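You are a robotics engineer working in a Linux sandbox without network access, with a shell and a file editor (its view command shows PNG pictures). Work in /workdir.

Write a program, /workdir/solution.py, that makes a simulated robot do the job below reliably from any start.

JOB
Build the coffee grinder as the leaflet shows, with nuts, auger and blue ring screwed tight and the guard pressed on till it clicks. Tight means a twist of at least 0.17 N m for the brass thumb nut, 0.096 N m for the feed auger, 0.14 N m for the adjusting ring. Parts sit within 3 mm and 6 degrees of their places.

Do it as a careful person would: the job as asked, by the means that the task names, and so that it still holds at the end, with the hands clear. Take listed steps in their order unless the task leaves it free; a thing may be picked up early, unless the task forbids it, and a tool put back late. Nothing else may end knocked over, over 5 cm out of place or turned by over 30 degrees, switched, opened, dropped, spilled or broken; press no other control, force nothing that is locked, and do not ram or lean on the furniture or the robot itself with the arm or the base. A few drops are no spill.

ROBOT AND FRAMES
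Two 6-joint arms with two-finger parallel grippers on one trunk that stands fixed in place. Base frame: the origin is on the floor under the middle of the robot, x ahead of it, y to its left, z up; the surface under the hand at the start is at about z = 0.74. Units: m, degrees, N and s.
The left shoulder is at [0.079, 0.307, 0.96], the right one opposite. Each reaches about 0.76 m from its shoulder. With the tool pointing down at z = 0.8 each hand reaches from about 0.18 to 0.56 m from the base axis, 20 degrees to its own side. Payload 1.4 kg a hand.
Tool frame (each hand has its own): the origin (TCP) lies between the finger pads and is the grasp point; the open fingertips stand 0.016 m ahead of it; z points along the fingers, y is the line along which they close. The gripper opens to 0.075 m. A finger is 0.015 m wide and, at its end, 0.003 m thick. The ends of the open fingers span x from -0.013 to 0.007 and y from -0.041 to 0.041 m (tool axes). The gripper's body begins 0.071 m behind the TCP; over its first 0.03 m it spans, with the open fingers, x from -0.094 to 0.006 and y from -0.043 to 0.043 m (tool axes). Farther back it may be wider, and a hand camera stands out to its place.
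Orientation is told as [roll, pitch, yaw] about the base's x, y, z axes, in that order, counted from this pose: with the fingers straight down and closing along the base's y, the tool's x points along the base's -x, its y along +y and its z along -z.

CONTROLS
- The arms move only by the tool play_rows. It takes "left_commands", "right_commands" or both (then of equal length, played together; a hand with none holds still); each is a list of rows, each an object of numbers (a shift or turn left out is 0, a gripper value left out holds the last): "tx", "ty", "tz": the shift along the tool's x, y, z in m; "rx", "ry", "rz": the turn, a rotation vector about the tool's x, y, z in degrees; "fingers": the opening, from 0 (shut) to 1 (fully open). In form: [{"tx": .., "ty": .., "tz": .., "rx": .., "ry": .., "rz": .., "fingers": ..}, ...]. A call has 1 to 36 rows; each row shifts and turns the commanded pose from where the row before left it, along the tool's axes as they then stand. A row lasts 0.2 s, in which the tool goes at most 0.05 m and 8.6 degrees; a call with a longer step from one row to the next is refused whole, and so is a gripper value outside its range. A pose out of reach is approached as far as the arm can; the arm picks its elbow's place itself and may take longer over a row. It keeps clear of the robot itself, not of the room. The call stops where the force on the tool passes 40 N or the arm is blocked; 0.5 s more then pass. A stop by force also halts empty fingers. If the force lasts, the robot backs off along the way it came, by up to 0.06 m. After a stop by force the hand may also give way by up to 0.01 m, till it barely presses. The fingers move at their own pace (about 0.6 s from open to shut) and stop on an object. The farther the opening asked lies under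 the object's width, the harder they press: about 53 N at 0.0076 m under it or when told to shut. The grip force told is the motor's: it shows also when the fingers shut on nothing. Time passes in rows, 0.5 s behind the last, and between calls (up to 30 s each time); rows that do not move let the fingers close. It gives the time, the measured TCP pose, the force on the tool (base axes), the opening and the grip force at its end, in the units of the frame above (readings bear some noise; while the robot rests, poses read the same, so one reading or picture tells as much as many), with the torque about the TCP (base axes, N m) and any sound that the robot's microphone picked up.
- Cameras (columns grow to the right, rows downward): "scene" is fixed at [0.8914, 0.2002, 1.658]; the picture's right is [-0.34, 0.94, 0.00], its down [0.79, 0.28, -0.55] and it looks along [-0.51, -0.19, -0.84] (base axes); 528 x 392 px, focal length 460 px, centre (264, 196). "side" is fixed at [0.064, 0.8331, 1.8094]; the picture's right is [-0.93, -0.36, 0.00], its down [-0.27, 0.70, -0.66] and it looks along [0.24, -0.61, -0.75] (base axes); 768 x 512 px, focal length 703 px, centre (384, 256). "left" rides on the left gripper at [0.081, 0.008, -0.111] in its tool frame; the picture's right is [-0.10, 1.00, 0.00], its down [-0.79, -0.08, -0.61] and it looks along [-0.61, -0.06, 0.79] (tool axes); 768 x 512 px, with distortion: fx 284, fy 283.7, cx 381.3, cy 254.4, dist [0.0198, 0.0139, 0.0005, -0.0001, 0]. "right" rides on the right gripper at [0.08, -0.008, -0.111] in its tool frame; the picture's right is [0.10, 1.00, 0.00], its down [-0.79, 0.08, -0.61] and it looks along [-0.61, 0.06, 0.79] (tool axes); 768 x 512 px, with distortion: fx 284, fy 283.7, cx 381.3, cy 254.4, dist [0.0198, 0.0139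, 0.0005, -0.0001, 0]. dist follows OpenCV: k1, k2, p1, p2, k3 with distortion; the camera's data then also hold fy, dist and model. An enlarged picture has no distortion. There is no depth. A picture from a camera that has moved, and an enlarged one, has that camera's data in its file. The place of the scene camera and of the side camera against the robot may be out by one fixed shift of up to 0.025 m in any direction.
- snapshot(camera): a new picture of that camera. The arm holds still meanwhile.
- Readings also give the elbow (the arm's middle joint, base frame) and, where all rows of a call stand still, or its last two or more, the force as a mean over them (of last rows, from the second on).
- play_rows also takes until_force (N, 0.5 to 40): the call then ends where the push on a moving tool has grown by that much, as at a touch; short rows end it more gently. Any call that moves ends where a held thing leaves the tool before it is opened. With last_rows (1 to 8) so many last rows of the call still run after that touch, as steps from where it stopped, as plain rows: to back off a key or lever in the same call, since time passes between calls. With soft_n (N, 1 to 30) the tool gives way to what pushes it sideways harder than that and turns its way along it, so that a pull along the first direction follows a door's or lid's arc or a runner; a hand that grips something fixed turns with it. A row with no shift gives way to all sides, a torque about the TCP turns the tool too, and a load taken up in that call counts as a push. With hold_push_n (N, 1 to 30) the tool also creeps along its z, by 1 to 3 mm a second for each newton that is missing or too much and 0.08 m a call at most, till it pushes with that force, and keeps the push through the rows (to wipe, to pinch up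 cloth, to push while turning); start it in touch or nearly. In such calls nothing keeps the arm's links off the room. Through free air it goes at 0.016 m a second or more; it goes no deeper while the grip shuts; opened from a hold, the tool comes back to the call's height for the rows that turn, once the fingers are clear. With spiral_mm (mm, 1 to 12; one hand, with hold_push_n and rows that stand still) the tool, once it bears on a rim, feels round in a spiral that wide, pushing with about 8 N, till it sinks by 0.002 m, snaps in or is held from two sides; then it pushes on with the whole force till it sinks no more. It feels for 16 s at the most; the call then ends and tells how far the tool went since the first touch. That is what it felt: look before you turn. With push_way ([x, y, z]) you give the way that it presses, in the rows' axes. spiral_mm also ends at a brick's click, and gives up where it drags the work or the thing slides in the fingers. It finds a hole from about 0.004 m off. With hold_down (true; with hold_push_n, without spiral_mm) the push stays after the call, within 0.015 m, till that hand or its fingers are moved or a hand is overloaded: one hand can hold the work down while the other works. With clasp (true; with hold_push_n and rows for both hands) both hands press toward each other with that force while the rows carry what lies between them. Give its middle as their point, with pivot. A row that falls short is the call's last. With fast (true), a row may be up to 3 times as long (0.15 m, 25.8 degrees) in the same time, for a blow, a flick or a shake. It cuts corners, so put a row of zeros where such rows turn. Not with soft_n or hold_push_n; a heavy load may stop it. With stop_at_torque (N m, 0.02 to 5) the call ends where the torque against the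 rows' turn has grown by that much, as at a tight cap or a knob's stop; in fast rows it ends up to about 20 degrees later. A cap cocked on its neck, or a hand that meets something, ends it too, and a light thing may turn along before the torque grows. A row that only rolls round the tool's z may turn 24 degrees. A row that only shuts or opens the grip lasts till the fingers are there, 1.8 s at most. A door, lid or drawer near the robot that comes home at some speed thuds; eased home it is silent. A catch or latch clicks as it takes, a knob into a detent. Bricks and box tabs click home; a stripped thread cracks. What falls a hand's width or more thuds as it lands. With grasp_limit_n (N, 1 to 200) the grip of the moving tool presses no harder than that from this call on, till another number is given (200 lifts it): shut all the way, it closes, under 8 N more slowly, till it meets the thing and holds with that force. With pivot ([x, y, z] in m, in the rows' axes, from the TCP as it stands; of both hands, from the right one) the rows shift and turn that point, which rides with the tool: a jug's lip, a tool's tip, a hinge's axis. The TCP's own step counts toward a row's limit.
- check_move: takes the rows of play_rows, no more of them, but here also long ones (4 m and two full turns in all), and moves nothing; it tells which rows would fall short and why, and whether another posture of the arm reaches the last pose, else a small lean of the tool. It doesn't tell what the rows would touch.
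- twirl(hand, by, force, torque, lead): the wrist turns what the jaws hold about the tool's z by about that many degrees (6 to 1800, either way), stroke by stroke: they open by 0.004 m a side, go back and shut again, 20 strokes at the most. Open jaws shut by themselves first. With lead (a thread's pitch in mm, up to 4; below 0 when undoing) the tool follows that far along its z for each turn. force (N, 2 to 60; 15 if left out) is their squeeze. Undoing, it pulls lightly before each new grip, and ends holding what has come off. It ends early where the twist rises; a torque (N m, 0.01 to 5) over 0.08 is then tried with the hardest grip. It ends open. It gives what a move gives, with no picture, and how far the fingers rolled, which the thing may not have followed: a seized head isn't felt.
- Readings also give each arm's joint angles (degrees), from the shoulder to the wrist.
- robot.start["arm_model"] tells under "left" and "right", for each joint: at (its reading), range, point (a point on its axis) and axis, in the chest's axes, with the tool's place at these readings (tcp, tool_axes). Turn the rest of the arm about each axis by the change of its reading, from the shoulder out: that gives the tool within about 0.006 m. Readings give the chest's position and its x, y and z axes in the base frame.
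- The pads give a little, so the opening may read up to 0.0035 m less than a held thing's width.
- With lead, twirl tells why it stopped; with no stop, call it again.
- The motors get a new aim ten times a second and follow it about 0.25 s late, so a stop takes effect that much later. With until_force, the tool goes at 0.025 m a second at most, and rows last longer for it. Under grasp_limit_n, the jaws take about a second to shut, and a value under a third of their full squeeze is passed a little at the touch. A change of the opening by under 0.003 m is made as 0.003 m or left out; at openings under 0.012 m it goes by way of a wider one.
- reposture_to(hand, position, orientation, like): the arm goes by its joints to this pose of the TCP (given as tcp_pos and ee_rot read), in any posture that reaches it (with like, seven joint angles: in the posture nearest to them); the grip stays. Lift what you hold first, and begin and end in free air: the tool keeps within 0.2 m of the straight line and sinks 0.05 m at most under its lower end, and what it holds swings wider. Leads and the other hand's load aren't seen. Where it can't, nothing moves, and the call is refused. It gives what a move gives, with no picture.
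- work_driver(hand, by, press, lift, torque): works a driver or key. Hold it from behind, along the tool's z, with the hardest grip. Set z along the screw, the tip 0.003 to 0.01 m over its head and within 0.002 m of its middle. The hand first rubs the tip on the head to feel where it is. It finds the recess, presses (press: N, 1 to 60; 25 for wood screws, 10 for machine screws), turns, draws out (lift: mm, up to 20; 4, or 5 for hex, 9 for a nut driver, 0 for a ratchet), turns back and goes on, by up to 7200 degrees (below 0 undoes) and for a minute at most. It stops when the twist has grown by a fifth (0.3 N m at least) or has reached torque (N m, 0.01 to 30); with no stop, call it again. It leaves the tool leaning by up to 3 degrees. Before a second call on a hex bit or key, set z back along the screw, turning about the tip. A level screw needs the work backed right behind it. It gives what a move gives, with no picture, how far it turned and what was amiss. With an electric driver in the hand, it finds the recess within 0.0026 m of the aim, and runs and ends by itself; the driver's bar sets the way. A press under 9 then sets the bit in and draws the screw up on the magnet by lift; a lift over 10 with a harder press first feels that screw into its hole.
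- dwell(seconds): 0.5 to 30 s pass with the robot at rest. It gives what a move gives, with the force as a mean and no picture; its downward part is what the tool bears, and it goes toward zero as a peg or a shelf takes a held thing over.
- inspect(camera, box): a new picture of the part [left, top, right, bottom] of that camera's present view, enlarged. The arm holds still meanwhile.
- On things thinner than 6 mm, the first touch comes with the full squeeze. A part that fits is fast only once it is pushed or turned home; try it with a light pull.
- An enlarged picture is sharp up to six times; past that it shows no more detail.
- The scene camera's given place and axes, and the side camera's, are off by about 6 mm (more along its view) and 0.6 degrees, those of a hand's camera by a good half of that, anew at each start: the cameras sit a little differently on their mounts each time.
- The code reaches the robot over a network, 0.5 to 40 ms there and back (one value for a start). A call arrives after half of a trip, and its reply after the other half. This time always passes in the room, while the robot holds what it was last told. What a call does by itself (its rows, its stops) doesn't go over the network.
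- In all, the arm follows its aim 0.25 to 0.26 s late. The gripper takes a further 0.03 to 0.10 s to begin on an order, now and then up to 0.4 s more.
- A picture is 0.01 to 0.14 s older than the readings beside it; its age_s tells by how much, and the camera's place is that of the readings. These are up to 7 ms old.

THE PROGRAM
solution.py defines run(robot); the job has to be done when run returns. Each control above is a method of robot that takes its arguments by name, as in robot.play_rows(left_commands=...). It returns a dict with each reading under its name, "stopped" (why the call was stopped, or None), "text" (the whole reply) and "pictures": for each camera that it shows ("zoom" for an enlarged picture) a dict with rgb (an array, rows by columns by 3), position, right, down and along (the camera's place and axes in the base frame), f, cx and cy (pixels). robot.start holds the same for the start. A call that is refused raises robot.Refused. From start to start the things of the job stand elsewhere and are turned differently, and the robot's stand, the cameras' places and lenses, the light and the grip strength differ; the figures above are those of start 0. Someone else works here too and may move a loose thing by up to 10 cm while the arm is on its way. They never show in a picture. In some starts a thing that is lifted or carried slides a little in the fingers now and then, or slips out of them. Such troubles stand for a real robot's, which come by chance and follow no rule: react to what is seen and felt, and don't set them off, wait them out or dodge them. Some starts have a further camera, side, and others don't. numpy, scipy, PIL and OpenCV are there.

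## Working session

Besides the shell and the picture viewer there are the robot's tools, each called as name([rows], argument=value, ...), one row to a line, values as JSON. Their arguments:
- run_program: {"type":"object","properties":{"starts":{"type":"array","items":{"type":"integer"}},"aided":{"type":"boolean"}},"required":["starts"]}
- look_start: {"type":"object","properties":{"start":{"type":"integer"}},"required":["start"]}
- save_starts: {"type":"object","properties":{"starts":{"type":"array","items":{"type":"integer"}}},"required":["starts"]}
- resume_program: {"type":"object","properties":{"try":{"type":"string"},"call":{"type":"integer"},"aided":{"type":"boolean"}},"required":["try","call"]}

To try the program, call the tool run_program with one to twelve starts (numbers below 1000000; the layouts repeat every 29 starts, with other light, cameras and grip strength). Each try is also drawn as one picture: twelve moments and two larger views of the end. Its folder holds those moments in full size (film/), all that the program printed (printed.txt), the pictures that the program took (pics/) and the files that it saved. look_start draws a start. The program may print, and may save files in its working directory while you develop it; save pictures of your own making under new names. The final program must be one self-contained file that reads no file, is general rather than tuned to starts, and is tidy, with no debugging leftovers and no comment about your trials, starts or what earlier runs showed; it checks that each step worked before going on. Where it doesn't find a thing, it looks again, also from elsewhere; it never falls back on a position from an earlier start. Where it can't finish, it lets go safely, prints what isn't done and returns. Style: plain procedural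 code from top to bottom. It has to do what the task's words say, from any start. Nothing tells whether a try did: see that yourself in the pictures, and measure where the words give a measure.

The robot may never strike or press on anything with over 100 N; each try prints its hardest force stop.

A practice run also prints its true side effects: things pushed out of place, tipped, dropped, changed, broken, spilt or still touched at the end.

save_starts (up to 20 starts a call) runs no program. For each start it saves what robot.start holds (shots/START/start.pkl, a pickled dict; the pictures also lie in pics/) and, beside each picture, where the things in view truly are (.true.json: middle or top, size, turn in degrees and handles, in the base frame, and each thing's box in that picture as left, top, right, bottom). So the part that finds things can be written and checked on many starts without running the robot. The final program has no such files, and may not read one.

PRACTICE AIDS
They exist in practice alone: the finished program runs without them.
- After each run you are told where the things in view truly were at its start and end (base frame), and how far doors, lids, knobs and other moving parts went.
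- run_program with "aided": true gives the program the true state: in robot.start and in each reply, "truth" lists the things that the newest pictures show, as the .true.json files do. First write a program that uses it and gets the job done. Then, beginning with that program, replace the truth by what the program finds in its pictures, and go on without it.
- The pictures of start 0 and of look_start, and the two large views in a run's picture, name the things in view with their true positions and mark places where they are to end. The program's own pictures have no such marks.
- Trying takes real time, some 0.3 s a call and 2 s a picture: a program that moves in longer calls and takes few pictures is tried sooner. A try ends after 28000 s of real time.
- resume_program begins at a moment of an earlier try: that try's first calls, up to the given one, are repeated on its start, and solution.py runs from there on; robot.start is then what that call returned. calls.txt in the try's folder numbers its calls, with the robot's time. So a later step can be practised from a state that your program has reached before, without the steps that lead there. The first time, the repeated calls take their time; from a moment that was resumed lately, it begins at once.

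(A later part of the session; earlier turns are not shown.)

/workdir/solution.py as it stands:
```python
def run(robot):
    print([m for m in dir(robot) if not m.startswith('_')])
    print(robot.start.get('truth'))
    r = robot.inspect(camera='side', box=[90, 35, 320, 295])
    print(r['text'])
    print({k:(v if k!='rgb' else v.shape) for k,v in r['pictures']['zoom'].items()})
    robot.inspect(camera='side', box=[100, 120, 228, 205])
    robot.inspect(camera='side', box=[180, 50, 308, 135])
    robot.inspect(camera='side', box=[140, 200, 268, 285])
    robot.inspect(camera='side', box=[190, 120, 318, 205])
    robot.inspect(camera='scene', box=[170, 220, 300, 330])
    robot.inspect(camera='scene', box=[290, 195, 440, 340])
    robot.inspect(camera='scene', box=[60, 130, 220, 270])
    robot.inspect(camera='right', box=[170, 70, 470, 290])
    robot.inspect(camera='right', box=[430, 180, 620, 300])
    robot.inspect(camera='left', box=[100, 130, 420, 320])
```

View /workdir/runs/003_start0/film.png

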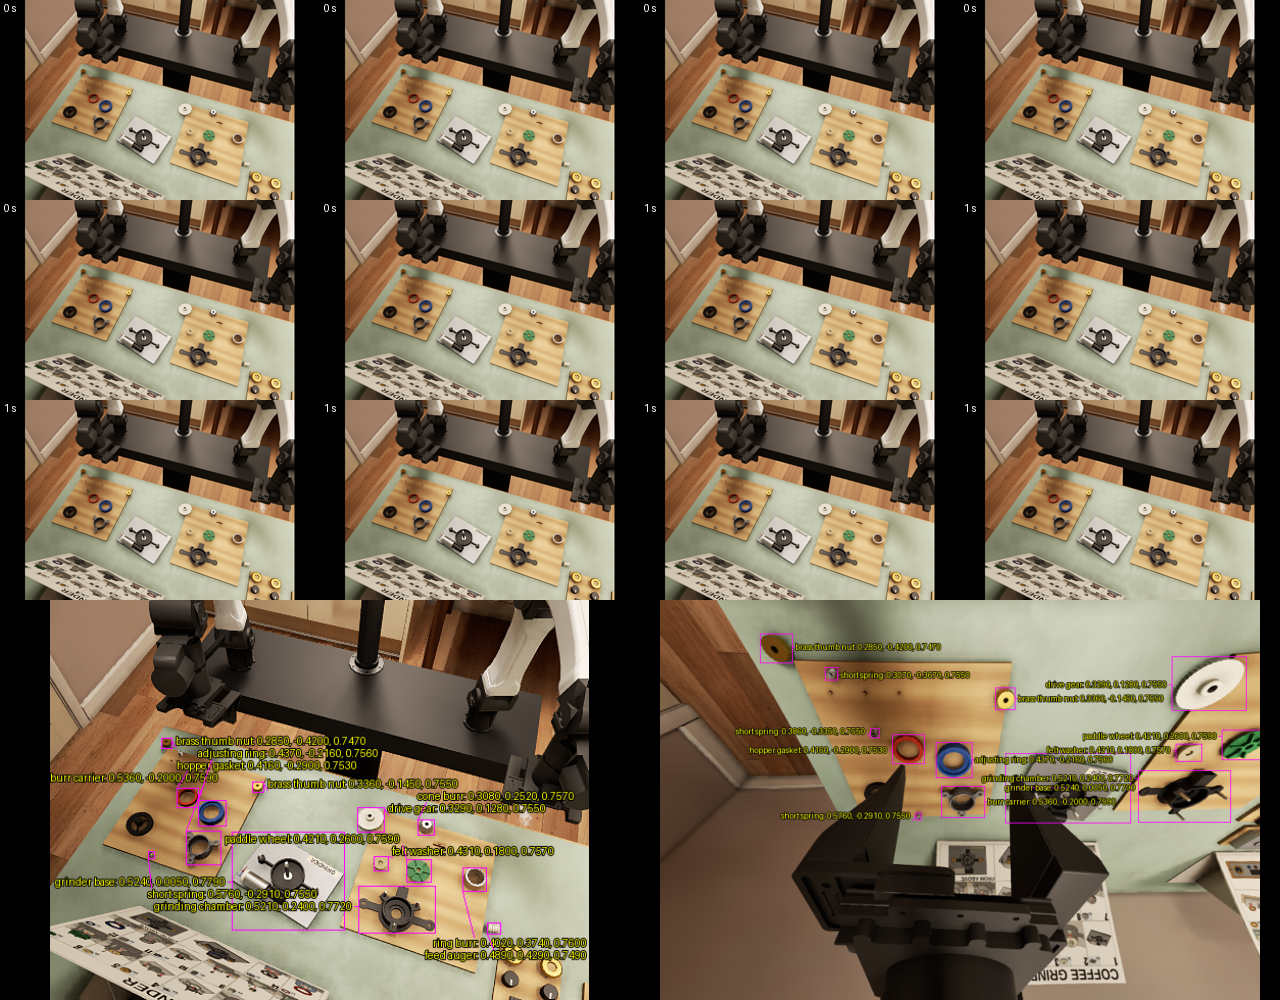

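View /workdir/runs/003_start0/pics/001_zoom.png

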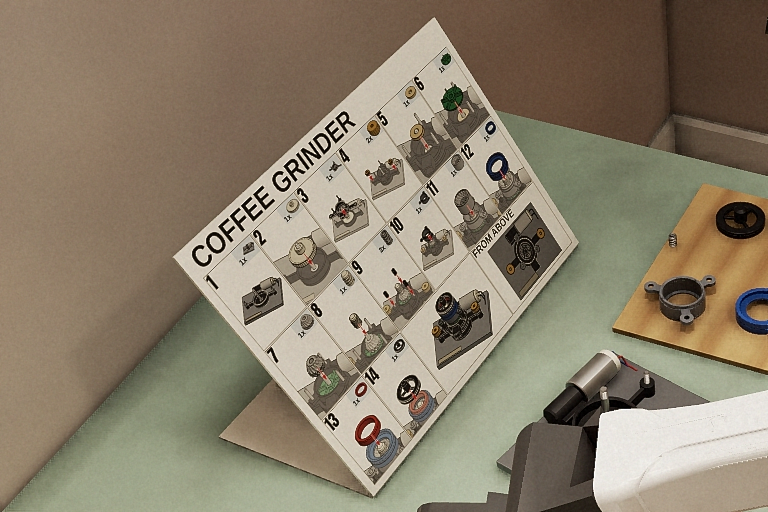

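View /workdir/runs/003_start0/pics/006_zoom.png

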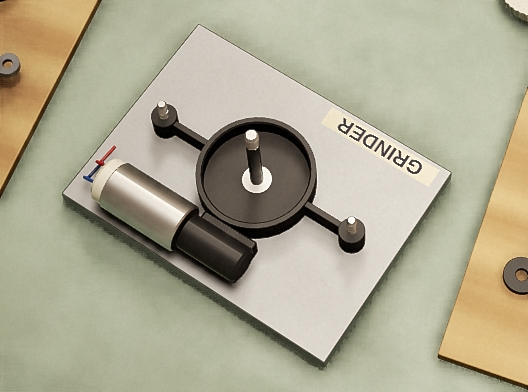

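View /workdir/runs/003_start0/pics/007_zoom.png

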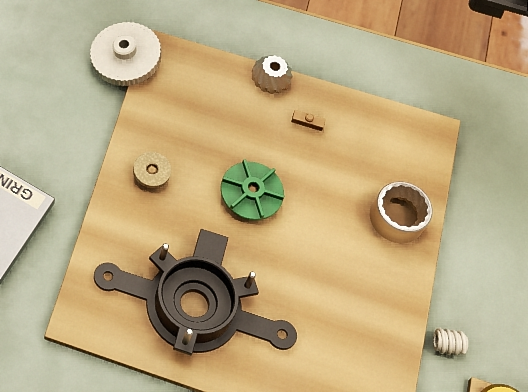

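View /workdir/runs/003_start0/pics/008_zoom.png

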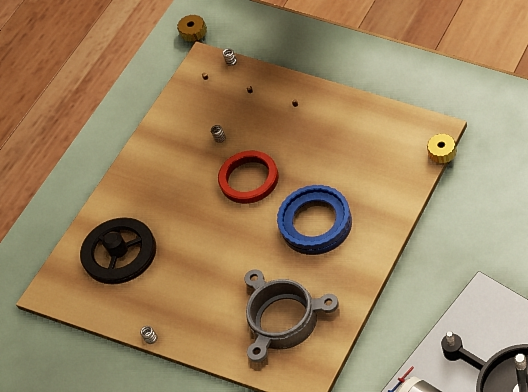

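```bash
cd /workdir; cat > tool_layouts.py <<'EOF'
import json, glob, pickle, numpy as np
from collections import defaultdict
D=defaultdict(list)
for s in range(29):
    seen={}
    for f in glob.glob(f'shots/{s}/pics/*.true.json'):
        for t in json.load(open(f))['things']:
            seen[(t['name'],tuple(t['centre']))]=t
    for k,t in seen.items(): D[t['name']].append((s,t))
for n,l in D.items():
    print('==',n,len(l), l[0][1]['size'])
    print('; '.join(f"{s}:{t['centre'][0]:.3f},{t['centre'][1]:.3f},{t['centre'][2]:.3f} y{t['yaw']:.0f}"+(f" T{t['tilt']}" if t['tilt'] else '') for s,t in l))
EOF
python3 tool_layouts.py
```

```text
== grinder base 29 [0.19, 0.14, 0.078]
0:0.524,0.005,0.779 y-103; 1:0.568,0.041,0.779 y82; 2:0.605,-0.014,0.779 y15; 3:0.510,-0.004,0.779 y-134; 4:0.500,0.062,0.779 y-5; 5:0.483,0.006,0.779 y-101; 6:0.637,0.057,0.779 y-175; 7:0.510,0.004,0.779 y-91; 8:0.452,0.056,0.779 y-1; 9:0.511,0.036,0.779 y-9; 10:0.619,-0.020,0.779 y173; 11:0.565,0.043,0.779 y24; 12:0.612,-0.039,0.779 y-16; 13:0.464,0.116,0.779 y178; 14:0.520,0.092,0.779 y173; 15:0.556,0.096,0.779 y-96; 16:0.528,0.102,0.779 y-80; 17:0.545,-0.048,0.779 y-91; 18:0.603,-0.030,0.779 y-170; 19:0.499,0.118,0.779 y-13; 20:0.515,0.063,0.779 y-18; 21:0.546,0.041,0.779 y2; 22:0.578,0.044,0.779 y-6; 23:0.434,0.003,0.779 y-9; 24:0.519,0.005,0.779 y65; 25:0.491,0.156,0.779 y-81; 26:0.443,-0.005,0.779 y-165; 27:0.516,0.045,0.779 y-51; 28:0.494,0.110,0.779 y-99
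== drive gear 29 [0.061, 0.061, 0.019]
0:0.329,0.128,0.755 y47 T12; 1:0.439,0.448,0.757 y49; 2:0.449,0.129,0.755 y16 T12; 3:0.371,0.196,0.757 y48; 4:0.371,0.343,0.757 y109; 5:0.595,0.375,0.757 y-155; 6:0.397,0.264,0.757 y83; 7:0.375,0.235,0.757 y126; 8:0.364,0.177,0.756 y-175 T14; 9:0.394,0.182,0.757 y-35; 10:0.414,0.129,0.757 y-163; 11:0.368,0.282,0.757 y-163; 12:0.442,0.134,0.757 y83 T15; 13:0.351,0.294,0.757 y159 T15; 14:0.396,0.342,0.757 y-77; 15:0.458,0.255,0.757 y63; 16:0.373,0.320,0.757 y170; 17:0.388,0.080,0.757 y23; 18:0.446,0.123,0.757 y-88; 19:0.376,0.502,0.757 y-107; 20:0.312,0.228,0.757 y125; 21:0.397,0.231,0.757 y-133; 22:0.455,0.203,0.757 y-29 T15; 23:0.346,0.166,0.757 y112; 24:0.342,0.355,0.757 y165; 25:0.322,0.340,0.757 y166; 26:0.331,0.163,0.757 y61; 27:0.353,0.251,0.756 y98 T14; 28:0.351,0.269,0.757 y-30
== grinding chamber 29 [0.158, 0.099, 0.049]
0:0.521,0.240,0.772 y-90; 1:0.621,0.290,0.772 y-90; 2:0.645,0.256,0.772 y87; 3:0.593,0.246,0.772 y-93; 4:0.586,0.291,0.772 y-91; 5:0.574,0.237,0.772 y-93; 6:0.621,0.290,0.772 y-90; 7:0.572,0.240,0.772 y-90; 8:0.532,0.285,0.772 y-89; 9:0.592,0.296,0.772 y-85; 10:0.632,0.227,0.772 y-90; 11:0.590,0.293,0.772 y-92; 12:0.671,0.190,0.772 y-90; 13:0.545,0.432,0.772 y-173; 14:0.572,0.340,0.772 y-90; 15:0.649,0.310,0.772 y59; 16:0.585,0.333,0.772 y-95; 17:0.631,0.155,0.772 y-84; 18:0.621,0.190,0.772 y-90; 19:0.572,0.340,0.772 y-90; 20:0.522,0.290,0.772 y-90; 21:0.645,0.266,0.772 y-61; 22:0.666,0.287,0.772 y-95; 23:0.542,0.232,0.772 y-111; 24:0.522,0.240,0.772 y-90; 25:0.524,0.388,0.772 y-91; 26:0.535,0.259,0.772 y-5; 27:0.584,0.286,0.772 y-91; 28:0.521,0.340,0.772 y-90
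== felt washer 29 [0.03, 0.03, 0.005]
0:0.431,0.180,0.757 y-90; 1:0.531,0.230,0.757 y-90; 2:0.531,0.180,0.757 y-90; 3:0.499,0.191,0.757 y-93; 4:0.494,0.232,0.757 y-91; 5:0.480,0.182,0.757 y-93; 6:0.531,0.230,0.757 y-90; 7:0.481,0.180,0.757 y-90; 8:0.442,0.224,0.757 y-89; 9:0.508,0.228,0.757 y-85; 10:0.541,0.167,0.757 y-90; 11:0.498,0.236,0.757 y-92; 12:0.581,0.130,0.757 y-90; 13:0.432,0.340,0.757 y-89; 14:0.481,0.280,0.757 y-90; 15:0.531,0.280,0.757 y-90; 16:0.489,0.281,0.757 y-95; 17:0.519,0.117,0.757 y-89; 18:0.531,0.130,0.757 y-90; 19:0.481,0.280,0.757 y-90; 20:0.431,0.230,0.757 y-90; 21:0.531,0.230,0.757 y-90; 22:0.570,0.235,0.757 y-95; 23:0.431,0.180,0.757 y-90; 24:0.431,0.180,0.757 y-90; 25:0.432,0.329,0.757 y-91; 26:0.423,0.194,0.757 y-93; 27:0.493,0.228,0.757 y-91; 28:0.431,0.280,0.757 y-90
== paddle wheel 29 [0.05, 0.05, 0.008]
0:0.421,0.260,0.759 y-90; 1:0.521,0.310,0.759 y-90; 2:0.521,0.260,0.759 y-90; 3:0.493,0.271,0.759 y-93; 4:0.486,0.313,0.759 y-91; 5:0.474,0.263,0.759 y-93; 6:0.521,0.310,0.759 y-90; 7:0.471,0.260,0.759 y-90; 8:0.431,0.304,0.759 y-89; 9:0.491,0.307,0.759 y-85; 10:0.531,0.247,0.759 y-90; 11:0.490,0.316,0.759 y-92; 12:0.571,0.210,0.759 y-90; 13:0.420,0.419,0.759 y-89; 14:0.471,0.360,0.759 y-90; 15:0.521,0.360,0.759 y-90; 16:0.486,0.362,0.759 y-95; 17:0.508,0.197,0.759 y-89; 18:0.521,0.210,0.759 y-90; 19:0.471,0.360,0.759 y-90; 20:0.421,0.310,0.759 y-90; 21:0.521,0.310,0.759 y-90; 22:0.568,0.316,0.759 y-95; 23:0.421,0.260,0.759 y-90; 24:0.421,0.260,0.759 y-90; 25:0.423,0.410,0.759 y-91; 26:0.417,0.274,0.759 y-93; 27:0.484,0.308,0.759 y-91; 28:0.421,0.360,0.759 y-90
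== cone burr 29 [0.034, 0.034, 0.018]
0:0.308,0.252,0.757 y65; 1:0.579,0.471,0.754 y89 T18; 2:0.600,0.129,0.754 y-61 T19; 3:0.389,0.318,0.757 y24; 4:0.570,0.432,0.757 y44; 5:0.351,0.215,0.757 y-122; 6:0.401,0.472,0.753 y81 T18; 7:0.476,0.145,0.757 y55; 8:0.360,0.449,0.757 y177; 9:0.507,0.178,0.754 y-175 T19; 10:0.450,0.226,0.757 y-70; 11:0.393,0.190,0.754 y-7 T20; 12:0.458,0.251,0.757 y152; 13:0.299,0.471,0.757 y168; 14:0.339,0.231,0.753 y-85 T18; 15:0.384,0.506,0.753 y-28 T17; 16:0.591,0.508,0.755 y33 T27; 17:0.387,0.304,0.757 y-131; 18:0.412,0.196,0.757 y-139; 19:0.465,0.248,0.757 y138; 20:0.284,0.383,0.753 y-138 T18; 21:0.494,0.181,0.754 y95 T20; 22:0.434,0.351,0.754 y-116 T18; 23:0.424,0.391,0.757 y-175; 24:0.284,0.277,0.753 y-55 T17; 25:0.344,0.441,0.764 y-91; 26:0.291,0.411,0.755 y-12 T24; 27:0.446,0.204,0.757 y-20; 28:0.341,0.390,0.764 y-90
== short spring 86 [0.01, 0.01, 0.014]
0:0.307,-0.367,0.755 y-58; 0:0.386,-0.335,0.755 y170; 0:0.576,-0.291,0.755 y-106; 1:0.472,-0.179,0.755 y128; 1:0.684,-0.330,0.755 y-86; 2:0.393,-0.182,0.755 y-140; 2:0.675,-0.264,0.755 y67; 2:0.424,-0.401,0.755 y-128; 3:0.335,-0.414,0.745 y-64 T90; 3:0.516,-0.393,0.755 y143; 3:0.337,-0.172,0.745 y-90 T90; 4:0.336,-0.104,0.747 y-20; 4:0.334,-0.313,0.745 y112 T90; 4:0.388,-0.272,0.755 y123; 5:0.366,-0.399,0.755 y164; 5:0.615,-0.197,0.755 y-12; 5:0.347,-0.168,0.755 y141; 6:0.389,-0.336,0.747 y-64; 6:0.431,-0.231,0.755 y111; 6:0.385,-0.369,0.747 y70; 7:0.381,-0.391,0.755 y-153; 7:0.394,-0.144,0.755 y177; 7:0.336,-0.197,0.747 y-16; 8:0.500,-0.336,0.755 y178; 8:0.343,-0.272,0.755 y88; 8:0.291,-0.235,0.755 y-77; 9:0.531,-0.333,0.755 y-41; 9:0.648,-0.304,0.747 y12; 9:0.644,-0.132,0.747 y-22; 10:0.673,-0.377,0.755 y-57; 10:0.436,-0.270,0.755 y130; 10:0.385,-0.322,0.747 y-101; 11:0.582,-0.076,0.747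 y140; 11:0.377,-0.089,0.755 y131; 11:0.421,-0.190,0.755 y0; 12:0.501,-0.254,0.755 y106; 12:0.510,-0.389,0.755 y-137; 12:0.535,-0.439,0.755 y141; 13:0.353,-0.218,0.755 y166; 13:0.347,0.024,0.745 y179 T90; 13:0.366,-0.184,0.755 y149; 14:0.612,-0.073,0.755 y127; 14:0.347,-0.150,0.755 y51; 14:0.423,-0.285,0.755 y45; 15:0.399,-0.067,0.755 y-16; 15:0.517,-0.043,0.755 y33; 15:0.407,-0.096,0.755 y-172; 16:0.427,-0.240,0.755 y-120; 16:0.408,-0.173,0.755 y55; 16:0.422,-0.298,0.755 y-34; 17:0.694,-0.178,0.747 y153; 17:0.558,-0.182,0.747 y-117; 17:0.464,-0.285,0.755 y106; 18:0.422,-0.362,0.755 y59; 18:0.386,-0.315,0.747 y110; 18:0.444,-0.275,0.755 y51; 19:0.340,-0.050,0.747 y-24; 19:0.620,-0.289,0.755 y158; 19:0.414,-0.026,0.745 y178 T90; 20:0.554,-0.349,0.755 y22; 20:0.578,-0.283,0.755 y-8; 20:0.298,-0.151,0.755 y-72; 21:0.416,-0.339,0.755 y-180; 21:0.456,-0.137,0.755 y-80; 21:0.417,-0.096,0.755 y-129; 22:0.438,-0.149,0.745 y-90 T90; 22:0.518,-0.347,0.755 y48; 22:0.501,-0.255,0.755 y161; 23:0.285,-0.308,0.747 y57; 23:0.383,-0.205,0.755 y48; 23:0.426,-0.420,0.755 y61; 24:0.315,-0.145,0.755 y-85; 24:0.551,-0.370,0.755 y-159; 24:0.557,-0.259,0.755 y19; 25:0.524,0.022,0.747 y-68; 25:0.441,-0.270,0.747 y-115; 25:0.528,-0.271,0.747 y32; 26:0.333,-0.221,0.755 y48; 26:0.355,-0.315,0.755 y-104; 26:0.372,-0.388,0.755 y-62; 27:0.406,-0.199,0.755 y104; 27:0.418,-0.253,0.755 y-2; 27:0.440,-0.334,0.755 y110; 28:0.475,-0.322,0.747 y-139; 28:0.355,-0.135,0.755 y15; 28:0.371,-0.308,0.755 y73
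== burr carrier 29 [0.08, 0.072, 0.023]
0:0.536,-0.200,0.759 y-90; 1:0.640,-0.144,0.759 y-88; 2:0.589,-0.183,0.759 y85; 3:0.586,-0.200,0.759 y-90; 4:0.586,-0.150,0.759 y-90; 5:0.550,-0.192,0.759 y-6; 6:0.636,-0.150,0.759 y-90; 7:0.586,-0.200,0.759 y-90; 8:0.541,-0.158,0.759 y-101; 9:0.576,-0.143,0.759 y-95; 10:0.622,-0.226,0.759 y-81; 11:0.586,-0.144,0.759 y-89; 12:0.653,-0.259,0.759 y-11; 13:0.536,-0.050,0.759 y-90; 14:0.570,-0.136,0.759 y-170; 15:0.620,-0.087,0.759 y-167; 16:0.585,-0.084,0.759 y-88; 17:0.623,-0.275,0.759 y165; 18:0.640,-0.192,0.759 y-71; 19:0.586,-0.100,0.759 y-90; 20:0.536,-0.150,0.759 y-90; 21:0.636,-0.150,0.759 y-90; 22:0.688,-0.107,0.759 y-72; 23:0.512,-0.202,0.759 y-83; 24:0.538,-0.183,0.759 y-46; 25:0.503,-0.114,0.759 y-84; 26:0.536,-0.200,0.759 y-90; 27:0.586,-0.150,0.759 y-90; 28:0.521,-0.062,0.759 y-168
== ring burr 29 [0.043, 0.043, 0.024]
0:0.402,0.374,0.760 y-159; 1:0.526,0.405,0.760 y-90; 2:0.540,0.377,0.760 y35; 3:0.503,0.366,0.760 y-93; 4:0.493,0.408,0.760 y-91; 5:0.450,0.376,0.760 y25; 6:0.525,0.389,0.760 y167; 7:0.584,0.365,0.760 y50; 8:0.404,0.368,0.760 y5; 9:0.553,0.422,0.760 y-5; 10:0.528,0.324,0.760 y171; 11:0.480,0.421,0.760 y88; 12:0.576,0.305,0.760 y-90; 13:0.422,0.514,0.760 y-89; 14:0.415,0.445,0.760 y-105; 15:0.514,0.469,0.760 y-35; 16:0.499,0.456,0.760 y-95; 17:0.493,0.300,0.760 y98; 18:0.526,0.305,0.760 y-90; 19:0.584,0.464,0.760 y-44; 20:0.388,0.379,0.760 y-177; 21:0.600,0.426,0.760 y95; 22:0.499,0.307,0.760 y-48; 23:0.487,0.364,0.760 y98; 24:0.431,0.339,0.760 y-86; 25:0.381,0.496,0.760 y96; 26:0.483,0.376,0.760 y83; 27:0.491,0.374,0.760 y-100; 28:0.493,0.474,0.760 y13
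== hopper gasket 29 [0.049, 0.049, 0.01]
0:0.416,-0.290,0.753 y-90; 1:0.597,-0.230,0.753 y-67; 2:0.512,-0.290,0.753 y-84; 3:0.486,-0.285,0.753 y114; 4:0.486,-0.236,0.753 y84; 5:0.456,-0.278,0.753 y-87; 6:0.612,-0.243,0.753 y135; 7:0.466,-0.290,0.753 y-90; 8:0.406,-0.223,0.753 y-101; 9:0.474,-0.201,0.753 y-172; 10:0.528,-0.285,0.753 y-89; 11:0.468,-0.237,0.753 y-89; 12:0.559,-0.330,0.753 y-91; 13:0.416,-0.140,0.753 y-90; 14:0.456,-0.178,0.753 y-3; 15:0.516,-0.190,0.753 y-90; 16:0.467,-0.163,0.753 y-107; 17:0.516,-0.340,0.753 y-90; 18:0.516,-0.340,0.753 y-90; 19:0.466,-0.190,0.753 y-90; 20:0.416,-0.240,0.753 y-90; 21:0.516,-0.240,0.753 y-90; 22:0.638,-0.240,0.753 y100; 23:0.443,-0.284,0.753 y-175; 24:0.416,-0.290,0.753 y-90; 25:0.408,-0.125,0.753 y106; 26:0.416,-0.290,0.753 y-90; 27:0.475,-0.244,0.753 y76; 28:0.416,-0.190,0.753 y-90
== brass thumb nut 58 [0.025, 0.025, 0.015]
0:0.336,-0.145,0.755 y131; 0:0.285,-0.420,0.747 y51; 1:0.491,-0.261,0.755 y118; 1:0.441,-0.230,0.756 y-5 T7; 2:0.485,-0.134,0.751 y6 T46; 2:0.514,-0.408,0.755 y49; 3:0.417,-0.276,0.755 y-134; 3:0.619,-0.399,0.755 y-82; 4:0.360,-0.348,0.755 y114; 4:0.389,-0.139,0.755 y110; 5:0.371,-0.250,0.755 y-78; 5:0.437,-0.377,0.755 y-55; 6:0.471,-0.169,0.755 y-172; 6:0.387,-0.239,0.749 y132 T16; 7:0.457,-0.394,0.755 y-123; 7:0.339,-0.262,0.751 y132 T52; 8:0.398,-0.341,0.755 y-140; 8:0.287,-0.096,0.747 y-31; 9:0.330,-0.123,0.751 y-68 T51; 9:0.414,-0.334,0.755 y180; 10:0.401,-0.374,0.750 y-106 T48; 10:0.417,-0.179,0.755 y-63; 11:0.366,-0.248,0.755 y62; 11:0.427,-0.331,0.755 y-92; 12:0.432,-0.188,0.750 y-167 T41; 12:0.439,-0.379,0.755 y123; 13:0.285,-0.116,0.752 y63 T90; 13:0.306,0.019,0.750 y163 T43; 14:0.402,-0.245,0.755 y-137; 14:0.381,-0.054,0.755 y125; 15:0.641,-0.170,0.755 y140; 15:0.418,-0.233,0.756 y104 T4; 16:0.335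,-0.043,0.749 y-78 T17; 16:0.332,-0.095,0.752 y-78 T90; 17:0.387,-0.229,0.749 y131 T16; 17:0.466,-0.441,0.755 y-154; 18:0.545,-0.434,0.755 y-74; 18:0.387,-0.433,0.751 y174 T58; 19:0.350,-0.103,0.755 y33; 19:0.453,-0.305,0.755 y-113; 20:0.523,-0.081,0.749 y2 T16; 20:0.323,-0.353,0.755 y44; 21:0.388,-0.249,0.751 y-28 T51; 21:0.524,-0.373,0.752 y7 T90; 22:0.475,-0.309,0.755 y-117; 22:0.721,-0.204,0.755 y38; 23:0.362,-0.170,0.755 y-119; 23:0.337,-0.271,0.755 y-123; 24:0.391,-0.349,0.755 y-97; 24:0.309,-0.325,0.755 y-104; 25:0.298,-0.001,0.755 y-129; 25:0.313,-0.179,0.755 y134; 26:0.331,-0.175,0.755 y-90; 26:0.528,-0.390,0.755 y-149; 27:0.632,-0.301,0.755 y-35; 27:0.401,-0.331,0.755 y-133; 28:0.298,-0.033,0.751 y61 T51; 28:0.563,-0.303,0.755 y-81
== feed auger 29 [0.019, 0.019, 0.022]
0:0.489,0.429,0.749 y-169 T90; 1:0.413,0.167,0.749 y-3 T90; 2:0.384,0.317,0.751 y-179; 3:0.599,0.395,0.759 y23; 4:0.434,0.444,0.759 y-177; 5:0.393,0.412,0.759 y178; 6:0.417,0.162,0.749 y-162 T90; 7:0.442,0.421,0.751 y144; 8:0.291,0.240,0.749 y-100 T90; 9:0.369,0.288,0.759 y-158; 10:0.426,0.284,0.759 y-175; 11:0.394,0.468,0.759 y1; 12:0.645,0.328,0.759 y117; 13:0.547,0.521,0.759 y175; 14:0.544,0.526,0.749 y179 T90; 15:0.468,0.327,0.759 y-10; 16:0.336,0.472,0.751 y158; 17:0.461,0.096,0.759 y142; 18:0.411,0.336,0.759 y151; 19:0.535,0.521,0.751 y1; 20:0.285,0.459,0.751 y31; 21:0.382,0.433,0.749 y-87 T90; 22:0.486,0.472,0.759 y71; 23:0.286,0.240,0.751 y163; 24:0.563,0.347,0.759 y-179; 25:0.286,0.459,0.751 y-45; 26:0.384,0.400,0.759 y-139; 27:0.496,0.470,0.751 y77; 28:0.304,0.533,0.749 y-171 T90
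== adjusting ring 29 [0.06, 0.06, 0.016]
0:0.437,-0.216,0.756 y-179; 1:0.520,-0.143,0.756 y-88; 2:0.503,-0.195,0.756 y-84; 3:0.466,-0.195,0.756 y-90; 4:0.480,-0.113,0.756 y103; 5:0.452,-0.183,0.756 y-87; 6:0.535,-0.128,0.756 y103; 7:0.466,-0.195,0.756 y-90; 8:0.439,-0.124,0.756 y-23; 9:0.457,-0.128,0.756 y-95; 10:0.527,-0.190,0.756 y-89; 11:0.467,-0.142,0.756 y-89; 12:0.551,-0.198,0.756 y70; 13:0.424,-0.023,0.756 y75; 14:0.454,-0.101,0.756 y-92; 15:0.512,-0.112,0.756 y-152; 16:0.450,-0.066,0.756 y149; 17:0.516,-0.245,0.756 y-90; 18:0.512,-0.226,0.756 y82; 19:0.465,-0.072,0.756 y-87; 20:0.430,-0.121,0.756 y101; 21:0.512,-0.164,0.756 y-1; 22:0.558,-0.183,0.756 y-114; 23:0.434,-0.213,0.756 y-85; 24:0.416,-0.195,0.756 y-90; 25:0.403,-0.020,0.756 y176; 26:0.402,-0.173,0.756 y-117; 27:0.472,-0.171,0.756 y-2; 28:0.416,-0.049,0.756 y26
== finger guard 1 [0.059, 0.059, 0.024]
1:0.595,-0.314,0.760 y114
```

```bash
cd /workdir; python3 -c "
import pickle, numpy as np, cv2
ims=[]
for s in range(29):
    d=pickle.load(open(f'shots/{s}/start.pkl','rb'))
    p=d['pictures']
    im=p['scene']['rgb'].copy(); cv2.putText(im,str(s),(5,25),0,0.9,(255,255,0),2)
    ims.append(im)
    print(s,list(p.keys()),p['scene']['position'],p['scene']['f'],p['scene']['rgb'].shape,p['right']['f'],d['left_tcp_pos'],d['right_tcp_pos'],d['chest position'])
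for k in range(1):
    rows=[np.hstack(ims[k*9+i*3+1:k*9+i*3+4]) for i in range(3)]
    cv2.imwrite(f'pics/ov{k}.png',np.vstack(rows)[:,:,::-1])
"
```

```text
0 ['scene', 'right', 'left', 'side'] [0.8914 0.2002 1.658 ] 460.1 (392, 528, 3) 284.0 [0.2933, 0.4101, 0.9616] [0.3201, -0.2281, 0.9651] [-0.0, -0.0001, 0.9603]
1 ['scene', 'right', 'left', 'side'] [0.3291 0.5774 1.6993] 401.0 (392, 528, 3) 284.0 [0.2762, 0.438, 0.9617] [0.2451, -0.4824, 0.9626] [0.0001, 0.0001, 0.9599]
2 ['scene', 'right', 'left', 'side'] [0.6246 0.8506 1.7821] 538.5 (392, 528, 3) 284.0 [0.3219, 0.0938, 0.9635] [0.3503, -0.1795, 0.9633] [0.0, 0.0002, 0.96]
3 ['scene', 'right', 'left', 'side'] [0.9356 0.193  1.6433] 469.2 (392, 528, 3) 284.0 [0.2983, 0.404, 0.9602] [0.2919, -0.2609, 1.013] [-0.0002, 0.0, 0.9599]
4 ['scene', 'right', 'left', 'side'] [0.6299 0.6882 1.5563] 428.5 (392, 528, 3) 284.0 [0.3122, 0.1144, 0.9895] [0.3467, -0.1892, 0.9634] [-0.0001, 0.0, 0.96]
5 ['scene', 'right', 'left', 'side'] [0.8596 0.5252 1.5298] 377.2 (392, 528, 3) 284.0 [0.2968, 0.4051, 0.9859] [0.3348, -0.276, 0.9629] [0.0, 0.0001, 0.96]
6 ['scene', 'right', 'left', 'side'] [0.2711 0.5602 1.6389] 390.1 (392, 528, 3) 284.0 [0.2801, 0.4372, 0.9629] [0.287, -0.1711, 0.9869] [0.0001, -0.0001, 0.96]
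7 ['scene', 'right', 'left', 'side'] [0.837  0.5277 1.5804] 396.1 (392, 528, 3) 284.0 [0.3002, 0.3998, 0.9633] [0.285, -0.2718, 0.9636] [-0.0, 0.0001, 0.9602]
8 ['scene', 'right', 'left', 'side'] [0.7015 0.7081 1.4463] 432.4 (392, 528, 3) 284.0 [0.2896, 0.4222, 0.9623] [0.347, -0.1876, 0.9638] [-0.0, -0.0, 0.9598]
9 ['scene', 'right', 'left', 'side'] [ 0.6683 -0.6551  1.3858] 435.9 (392, 528, 3) 284.0 [0.2783, 0.4359, 1.0] [0.3397, -0.2032, 0.9632] [-0.0, 0.0001, 0.96]
10 ['scene', 'right', 'left', 'side'] [ 0.2154 -0.8329  1.0607] 481.4 (392, 528, 3) 284.0 [0.2995, 0.4066, 0.961] [0.3226, -0.2217, 0.9636] [-0.0, 0.0001, 0.9601]
11 ['scene', 'right', 'left', 'side'] [0.3626 0.638  1.5793] 393.7 (392, 528, 3) 284.0 [0.2747, 0.4456, 0.9891] [0.3004, -0.1429, 1.0024] [-0.0, -0.0, 0.9598]
12 ['scene', 'right', 'left', 'side'] [ 0.3455 -0.6919  1.4966] 434.9 (392, 528, 3) 284.0 [0.2905, 0.4168, 0.9947] [0.3118, -0.2415, 1.0049] [-0.0001, -0.0001, 0.9601]
13 ['scene', 'right', 'left', 'side'] [0.0091 1.1007 1.5958] 538.5 (392, 528, 3) 284.0 [0.2994, 0.1506, 0.964] [0.314, -0.1175, 0.9974] [-0.0001, 0.0001, 0.9602]
14 ['scene', 'right', 'left', 'side'] [0.6413 1.1253 1.6706] 538.5 (392, 528, 3) 284.0 [0.3033, 0.1429, 0.9642] [0.349, -0.1827, 0.9636] [0.0002, -0.0001, 0.9601]
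15 ['scene', 'right', 'left', 'side'] [ 0.3802 -0.7627  1.4915] 538.5 (392, 528, 3) 284.0 [0.2633, 0.4644, 0.9914] [0.2644, -0.4612, 0.9609] [0.0001, 0.0002, 0.9598]
16 ['scene', 'right', 'left', 'side'] [0.2787 0.7526 1.5805] 439.1 (392, 528, 3) 284.0 [0.2546, 0.0944, 1.0196] [0.2645, -0.4596, 1.0183] [-0.0002, -0.0, 0.96]
17 ['scene', 'right', 'left', 'side'] [1.0131 0.3995 1.5159] 464.6 (392, 528, 3) 284.0 [0.3723, 0.4572, 0.9536] [0.3347, -0.2724, 0.9868] [0.0001, 0.0001, 0.9601]
18 ['scene', 'right', 'left', 'side'] [ 0.3151 -0.9473  1.1211] 511.1 (392, 528, 3) 284.0 [0.302, 0.3982, 0.9883] [0.299, -0.2559, 0.9634] [-0.0, -0.0001, 0.9601]
19 ['scene', 'right', 'left', 'side'] [0.9245 0.6922 1.3926] 430.0 (392, 528, 3) 284.0 [0.2548, 0.4763, 0.9831] [0.2714, -0.4485, 0.998] [-0.0001, 0.0001, 0.9601]
20 ['scene', 'right', 'left', 'side'] [0.8473 0.6743 1.4   ] 537.7 (392, 528, 3) 284.0 [0.3078, 0.1353, 1.0094] [0.3393, -0.201, 0.9635] [0.0002, 0.0001, 0.9599]
21 ['scene', 'right', 'left', 'side'] [0.5555 0.6498 1.5536] 382.9 (392, 528, 3) 284.0 [0.284, 0.4284, 0.9609] [0.2771, -0.1863, 1.0149] [-0.0001, -0.0001, 0.9599]
22 ['scene', 'right', 'left', 'side'] [ 0.3581 -0.7353  1.53  ] 503.8 (392, 528, 3) 284.0 [0.3108, 0.1189, 0.9642] [0.2455, -0.483, 0.9624] [0.0002, -0.0001, 0.96]
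23 ['scene', 'right', 'left', 'side'] [ 0.7986 -0.5928  1.4344] 460.9 (392, 528, 3) 284.0 [0.2722, 0.0335, 0.9651] [0.3641, -0.2371, 0.9635] [0.0001, 0.0001, 0.9602]
24 ['scene', 'right', 'left', 'side'] [0.8437 0.3838 1.6181] 403.7 (392, 528, 3) 284.0 [0.3171, 0.0931, 0.9639] [0.3396, -0.1999, 0.9637] [0.0, 0.0002, 0.9599]
25 ['scene', 'right', 'left', 'side'] [ 0.8004 -0.434   1.5823] 465.6 (392, 528, 3) 284.0 [0.3303, 0.2198, 0.9627] [0.2847, -0.4262, 0.9845] [0.0002, 0.0001, 0.96]
26 ['scene', 'right', 'left', 'side'] [0.8937 0.5585 1.4051] 466.5 (392, 528, 3) 284.0 [0.2925, 0.417, 0.9635] [0.3199, -0.2329, 0.9637] [0.0001, -0.0002, 0.9601]
27 ['scene', 'right', 'left', 'side'] [ 0.2819 -0.4055  1.6384] 414.5 (392, 528, 3) 284.0 [0.2824, 0.4336, 0.987] [0.3228, -0.2254, 0.9636] [-0.0, 0.0, 0.9599]
28 ['scene', 'right', 'left', 'side'] [0.1218 1.1491 1.5901] 538.5 (392, 528, 3) 284.0 [0.2942, 0.1576, 1.029] [0.3109, -0.1245, 0.9624] [0.0, -0.0002, 0.9599]
```

View /workdir/pics/ov0.png

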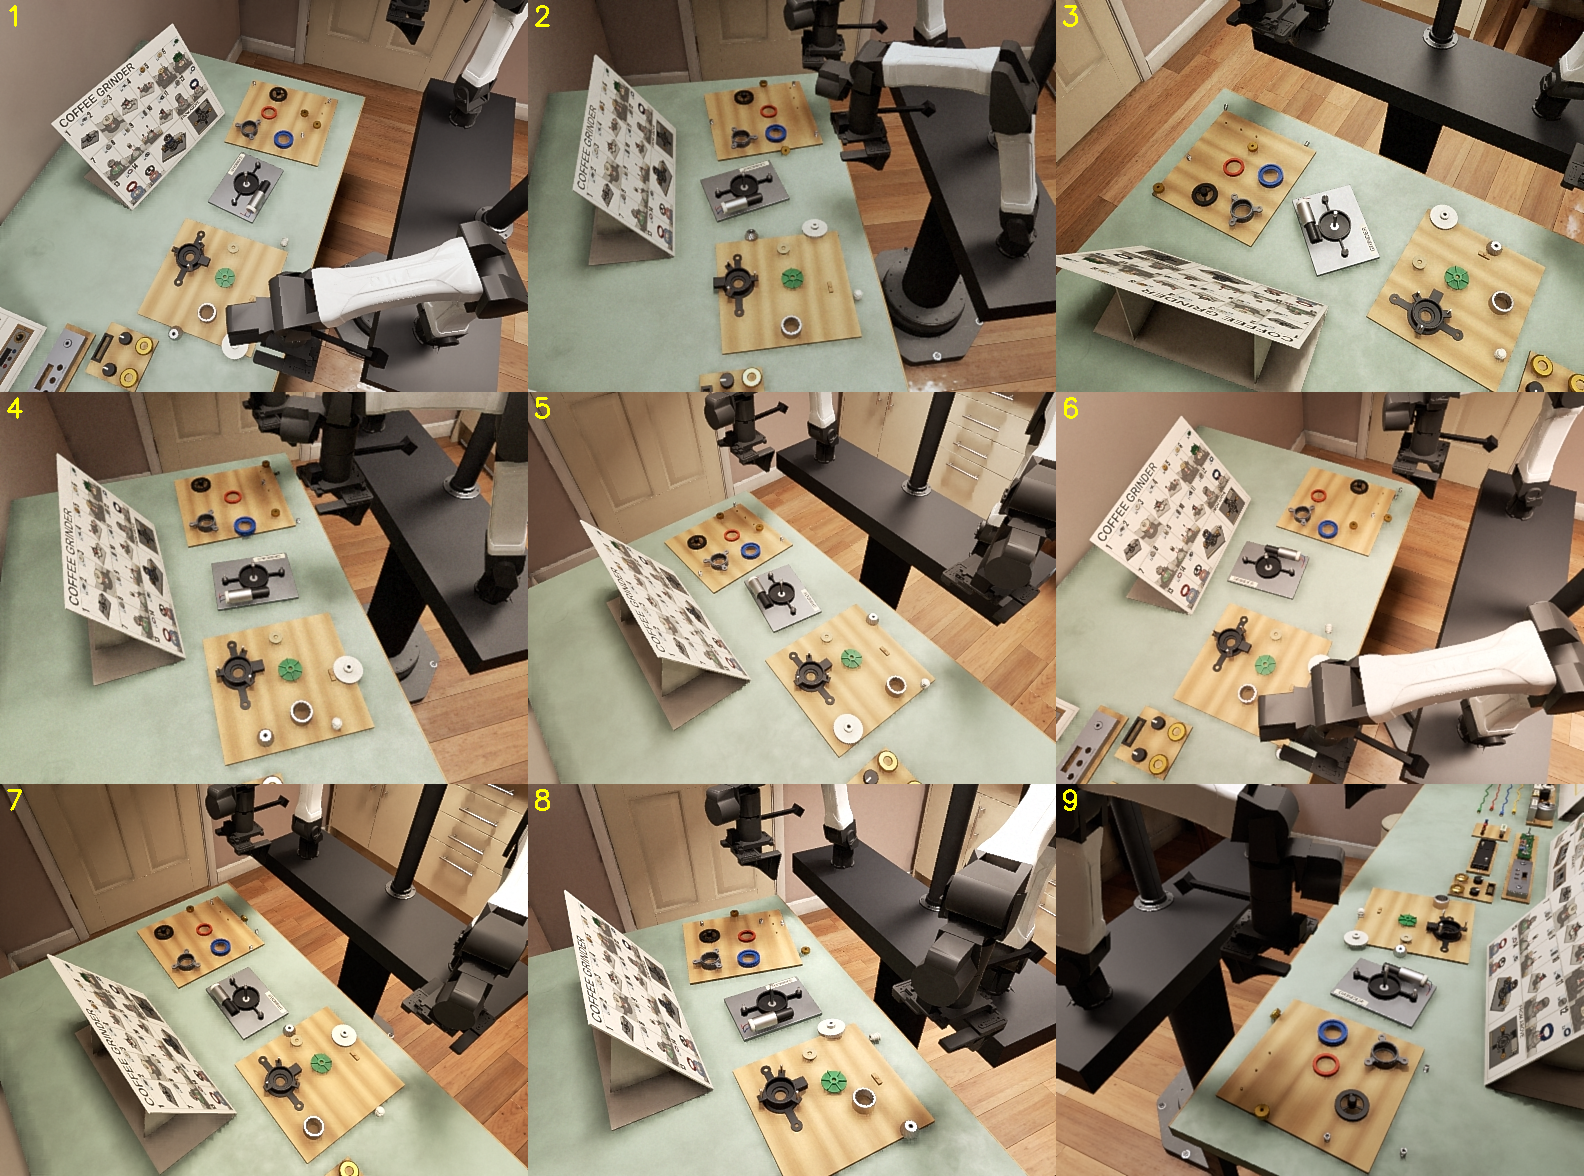

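```bash
cd /workdir; mkdir -p dev; cat > dev/lib0.py <<'EOF'
import numpy as np, cv2, time, os, sys
from scipy.spatial.transform import Rotation as Rot
R0=np.diag([-1.,1,-1])
def rot_of(e): return Rot.from_euler('xyz',e,degrees=True).as_matrix()@R0
def eul_of(R): return Rot.from_matrix(R@R0).as_euler('xyz',degrees=True)
class S: pass
def init(robot):
    S.robot=robot; S.r=robot.start
    S.cmd={h:(np.array(S.r[h+'_tcp_pos']),rot_of(S.r[h+'_ee_rot'])) for h in ('left','right')}
def pose(h): return np.array(S.r[h+'_tcp_pos']),rot_of(S.r[h+'_ee_rot'])
def rows_to(p0,R_0,p1,R1,step=0.03,ang=8):
    rv=Rot.from_matrix(R_0.T@R1).as_rotvec(degrees=True)
    n=int(max(1,np.ceil(np.linalg.norm(p1-p0)/step),np.ceil(np.linalg.norm(rv)/ang)))
    rows=[];R=R_0
    for i in range(n):
        t=R.T@(p1-p0)/n
        rows.append(dict(tx=t[0],ty=t[1],tz=t[2],rx=rv[0]/n,ry=rv[1]/n,rz=rv[2]/n))
        R=R@Rot.from_rotvec(rv/n,degrees=True).as_matrix()
    return [{k:float(v) for k,v in r.items()} for r in rows]
def go(h,p,e,step=0.03,base='cmd',**kw):
    p0,R_0=S.cmd[h] if base=='cmd' else pose(h)
    p=np.array(p,float);R=rot_of(e)
    rows=rows_to(p0,R_0,p,R,step)
    for i in range(0,len(rows),36):
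        S.r=S.robot.play_rows(**{h+'_commands':rows[i:i+36]},**kw)
    S.cmd[h]=(p,R)
    print('go',h,p,e,'->',S.r[h+'_tcp_pos'],S.r[h+'_ee_rot'],S.r[h+'_wrist_force'],S.r['stopped'],S.r['clock'])
    return S.r
EOF
cat dev/lib0.py > solution.py; cat >> solution.py <<'EOF'
def run(robot):
    init(robot)
    print(os.getcwd(), os.listdir('.'), os.path.exists('/workdir/dev'), sys.version, os.cpu_count())
    r=go('right',[0.45,-0.1,1.0],[0,0,0])
    print(r['text']); print(r.keys(), r['pictures'].keys())
    r=go('right',[0.56,-0.05,1.0],[0,-10,0])
    r=go('right',[0.6,-0.05,1.02],[0,-15,0])
    r=robot.snapshot(camera='right')
    print(r['text']); print(r.keys())
    r=go('right',[0.6,-0.05,1.05],[0,-35,0])
    r=robot.snapshot(camera='right')
    r=go('right',[0.58,-0.05,1.05],[0,-55,0])
    r=robot.snapshot(camera='right')
    r=robot.snapshot(camera='side')
EOF
```

```text
(no output)
```

run_program(starts=[0])

```text
start 0: the program ran to its end; ended at 6 s after 9 calls; force stops 0; side effects: none; picture: runs/004_start0/film.png
truly, at the start (base frame, m): grinder base middle [0.524, 0.005, 0.779], turned -103.0 degrees; drive gear middle [0.329, 0.128, 0.755], turned 47.0 degrees; grinding chamber middle [0.521, 0.24, 0.772], turned -90.0 degrees; felt washer middle [0.431, 0.18, 0.757], turned -90.0 degrees; paddle wheel middle [0.421, 0.26, 0.759], turned -90.0 degrees; cone burr middle [0.308, 0.252, 0.757], turned 65.0 degrees; short spring middle [0.307, -0.367, 0.755], turned -58.0 degrees; short spring middle [0.386, -0.335, 0.755], turned 170.0 degrees; short spring middle [0.576, -0.291, 0.755], turned -106.0 degrees; burr carrier middle [0.536, -0.2, 0.759], turned -90.0 degrees; ring burr middle [0.402, 0.374, 0.76], turned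 -159.0 degrees; hopper gasket middle [0.416, -0.29, 0.753], turned -90.0 degrees; brass thumb nut middle [0.336, -0.145, 0.755], turned 131.0 degrees; brass thumb nut middle [0.285, -0.42, 0.747], turned 51.0 degrees; feed auger middle [0.489, 0.429, 0.749], turned -169.0 degrees; adjusting ring middle [0.437, -0.216, 0.756], turned -179.0 degrees
truly, at the end (base frame, m): grinder base middle [0.524, 0.005, 0.779], turned -103.0 degrees; drive gear middle [0.329, 0.128, 0.755], turned 47.0 degrees; grinding chamber middle [0.521, 0.24, 0.772], turned -90.0 degrees; felt washer middle [0.431, 0.18, 0.757], turned -90.0 degrees; paddle wheel middle [0.421, 0.26, 0.759], turned -90.0 degrees; cone burr middle [0.308, 0.252, 0.757], turned 65.0 degrees; short spring middle [0.576, -0.291, 0.755], turned -106.0 degrees; burr carrier middle [0.536, -0.2, 0.759], turned -90.0 degrees; ring burr middle [0.402, 0.374, 0.76], turned -159.0 degrees; hopper gasket middle [0.416, -0.29, 0.753], turned -90.0 degrees; brass thumb nut middle [0.336, -0.145, 0.755], turned 131.0 degrees; brass thumb nut middle [0.285, -0.42, 0.747], turned 51.0 degrees; feed auger middle [0.489, 0.429, 0.749], turned -169.0 degrees; adjusting ring middle [0.437, -0.216, 0.756], turned -179.0 degrees; finger guard middle [0.516, -0.356, 0.76], turned 46.0 degrees; grinder parts board middle [0.441, 0.275, 0.749], turned -90.0 degrees
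/workdir/runs/004_start0 ['.link', 'solution.py', 'printed.txt', 'pics'] True 3.13.15 (main, Aug  5 2026, 12:25:43) [GCC 15.3.0] 2
go right [ 0.45 -0.1   1.  ] [0, 0, 0] -> [0.4072, -0.1431, 0.9939] [1.0, -1.2, 0.2] [0.5, 0.5, 0.8] None 1.7
clock: 1.7
left_tcp_pos: [0.2932, 0.4102, 0.9616]
left_ee_rot: [0.6, 0.6, 0.3]
left_wrist_force: [0.3, -0.4, 0.9]
left_torque: [0.0, -0.01, 0.0]
left_opening: 0.075
left_grip_force: 0.1
left_joint angles: [-21.3, 6.2, 0.0, 102.4, 71.7, 90.8, -21.0]
left_elbow: [0.1049, 0.318, 1.2222]
right_tcp_pos: [0.4072, -0.1431, 0.9939]
right_ee_rot: [1.0, -1.2, 0.2]
right_wrist_force: [0.5, 0.5, 0.8]
right_torque: [-0.02, 0.07, 0.01]
right_opening: 0.075
right_grip_force: 0.2
right_joint angles: [21.7, 34.6, 0.0, 56.0, 87.9, 89.5, 21.5]
right_elbow: [0.218, -0.237, 1.177]
right hand out of reach, approached as far as the arm can: row 5 (row 5: joint 4 at its end (1 is at the shoulder); short by 0.011 m and 0.0 degrees)
right joints allow a turn about the tool's z of: [90.0, -140.0]
chest position: [-0.0, -0.0001, 0.9603]
chest axes: [[1.0, 0.0, 0.0], [0.0, 1.0, 0.0], [0.0, 0.0, 1.0]]
dict_keys(['stopped', 'text', 'clock', 'left_tcp_pos', 'left_ee_rot', 'left_wrist_force', 'left_torque', 'left_opening', 'left_grip_force', 'left_joint angles', 'left_elbow', 'right_tcp_pos', 'right_ee_rot', 'right_wrist_force', 'right_torque', 'right_opening', 'right_grip_force', 'right_joint angles', 'right_elbow', 'right hand out of reach, approached as far as the arm can', "right joints allow a turn about the tool's z of", 'chest position', 'chest axes', 'pictures']) dict_keys([])
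go right [ 0.56 -0.05  1.  ] [0, -10, 0] -> [0.4116, -0.141, 0.9868] [0.5, -0.7, 0.3] [-2.2, -1.0, 0.0] None 2.5
go right [ 0.6  -0.05  1.02] [0, -15, 0] -> [0.4218, -0.1389, 0.99] [0.7, -2.4, 0.1] [-0.2, 0.6, -0.1] None 3.2
taken
dict_keys(['stopped', 'text', 'taken', 'pictures'])
go right [ 0.6  -0.05  1.05] [0, -35, 0] -> [0.4317, -0.14, 1.0104] [0.5, -21.7, 0.1] [1.2, 0.5, -0.3] None 4.4
go right [ 0.58 -0.05  1.05] [0, -55, 0] -> [0.4136, -0.1384, 1.0204] [0.8, -42.6, -0.1] [1.0, 0.5, 0.7] None 5.6
```

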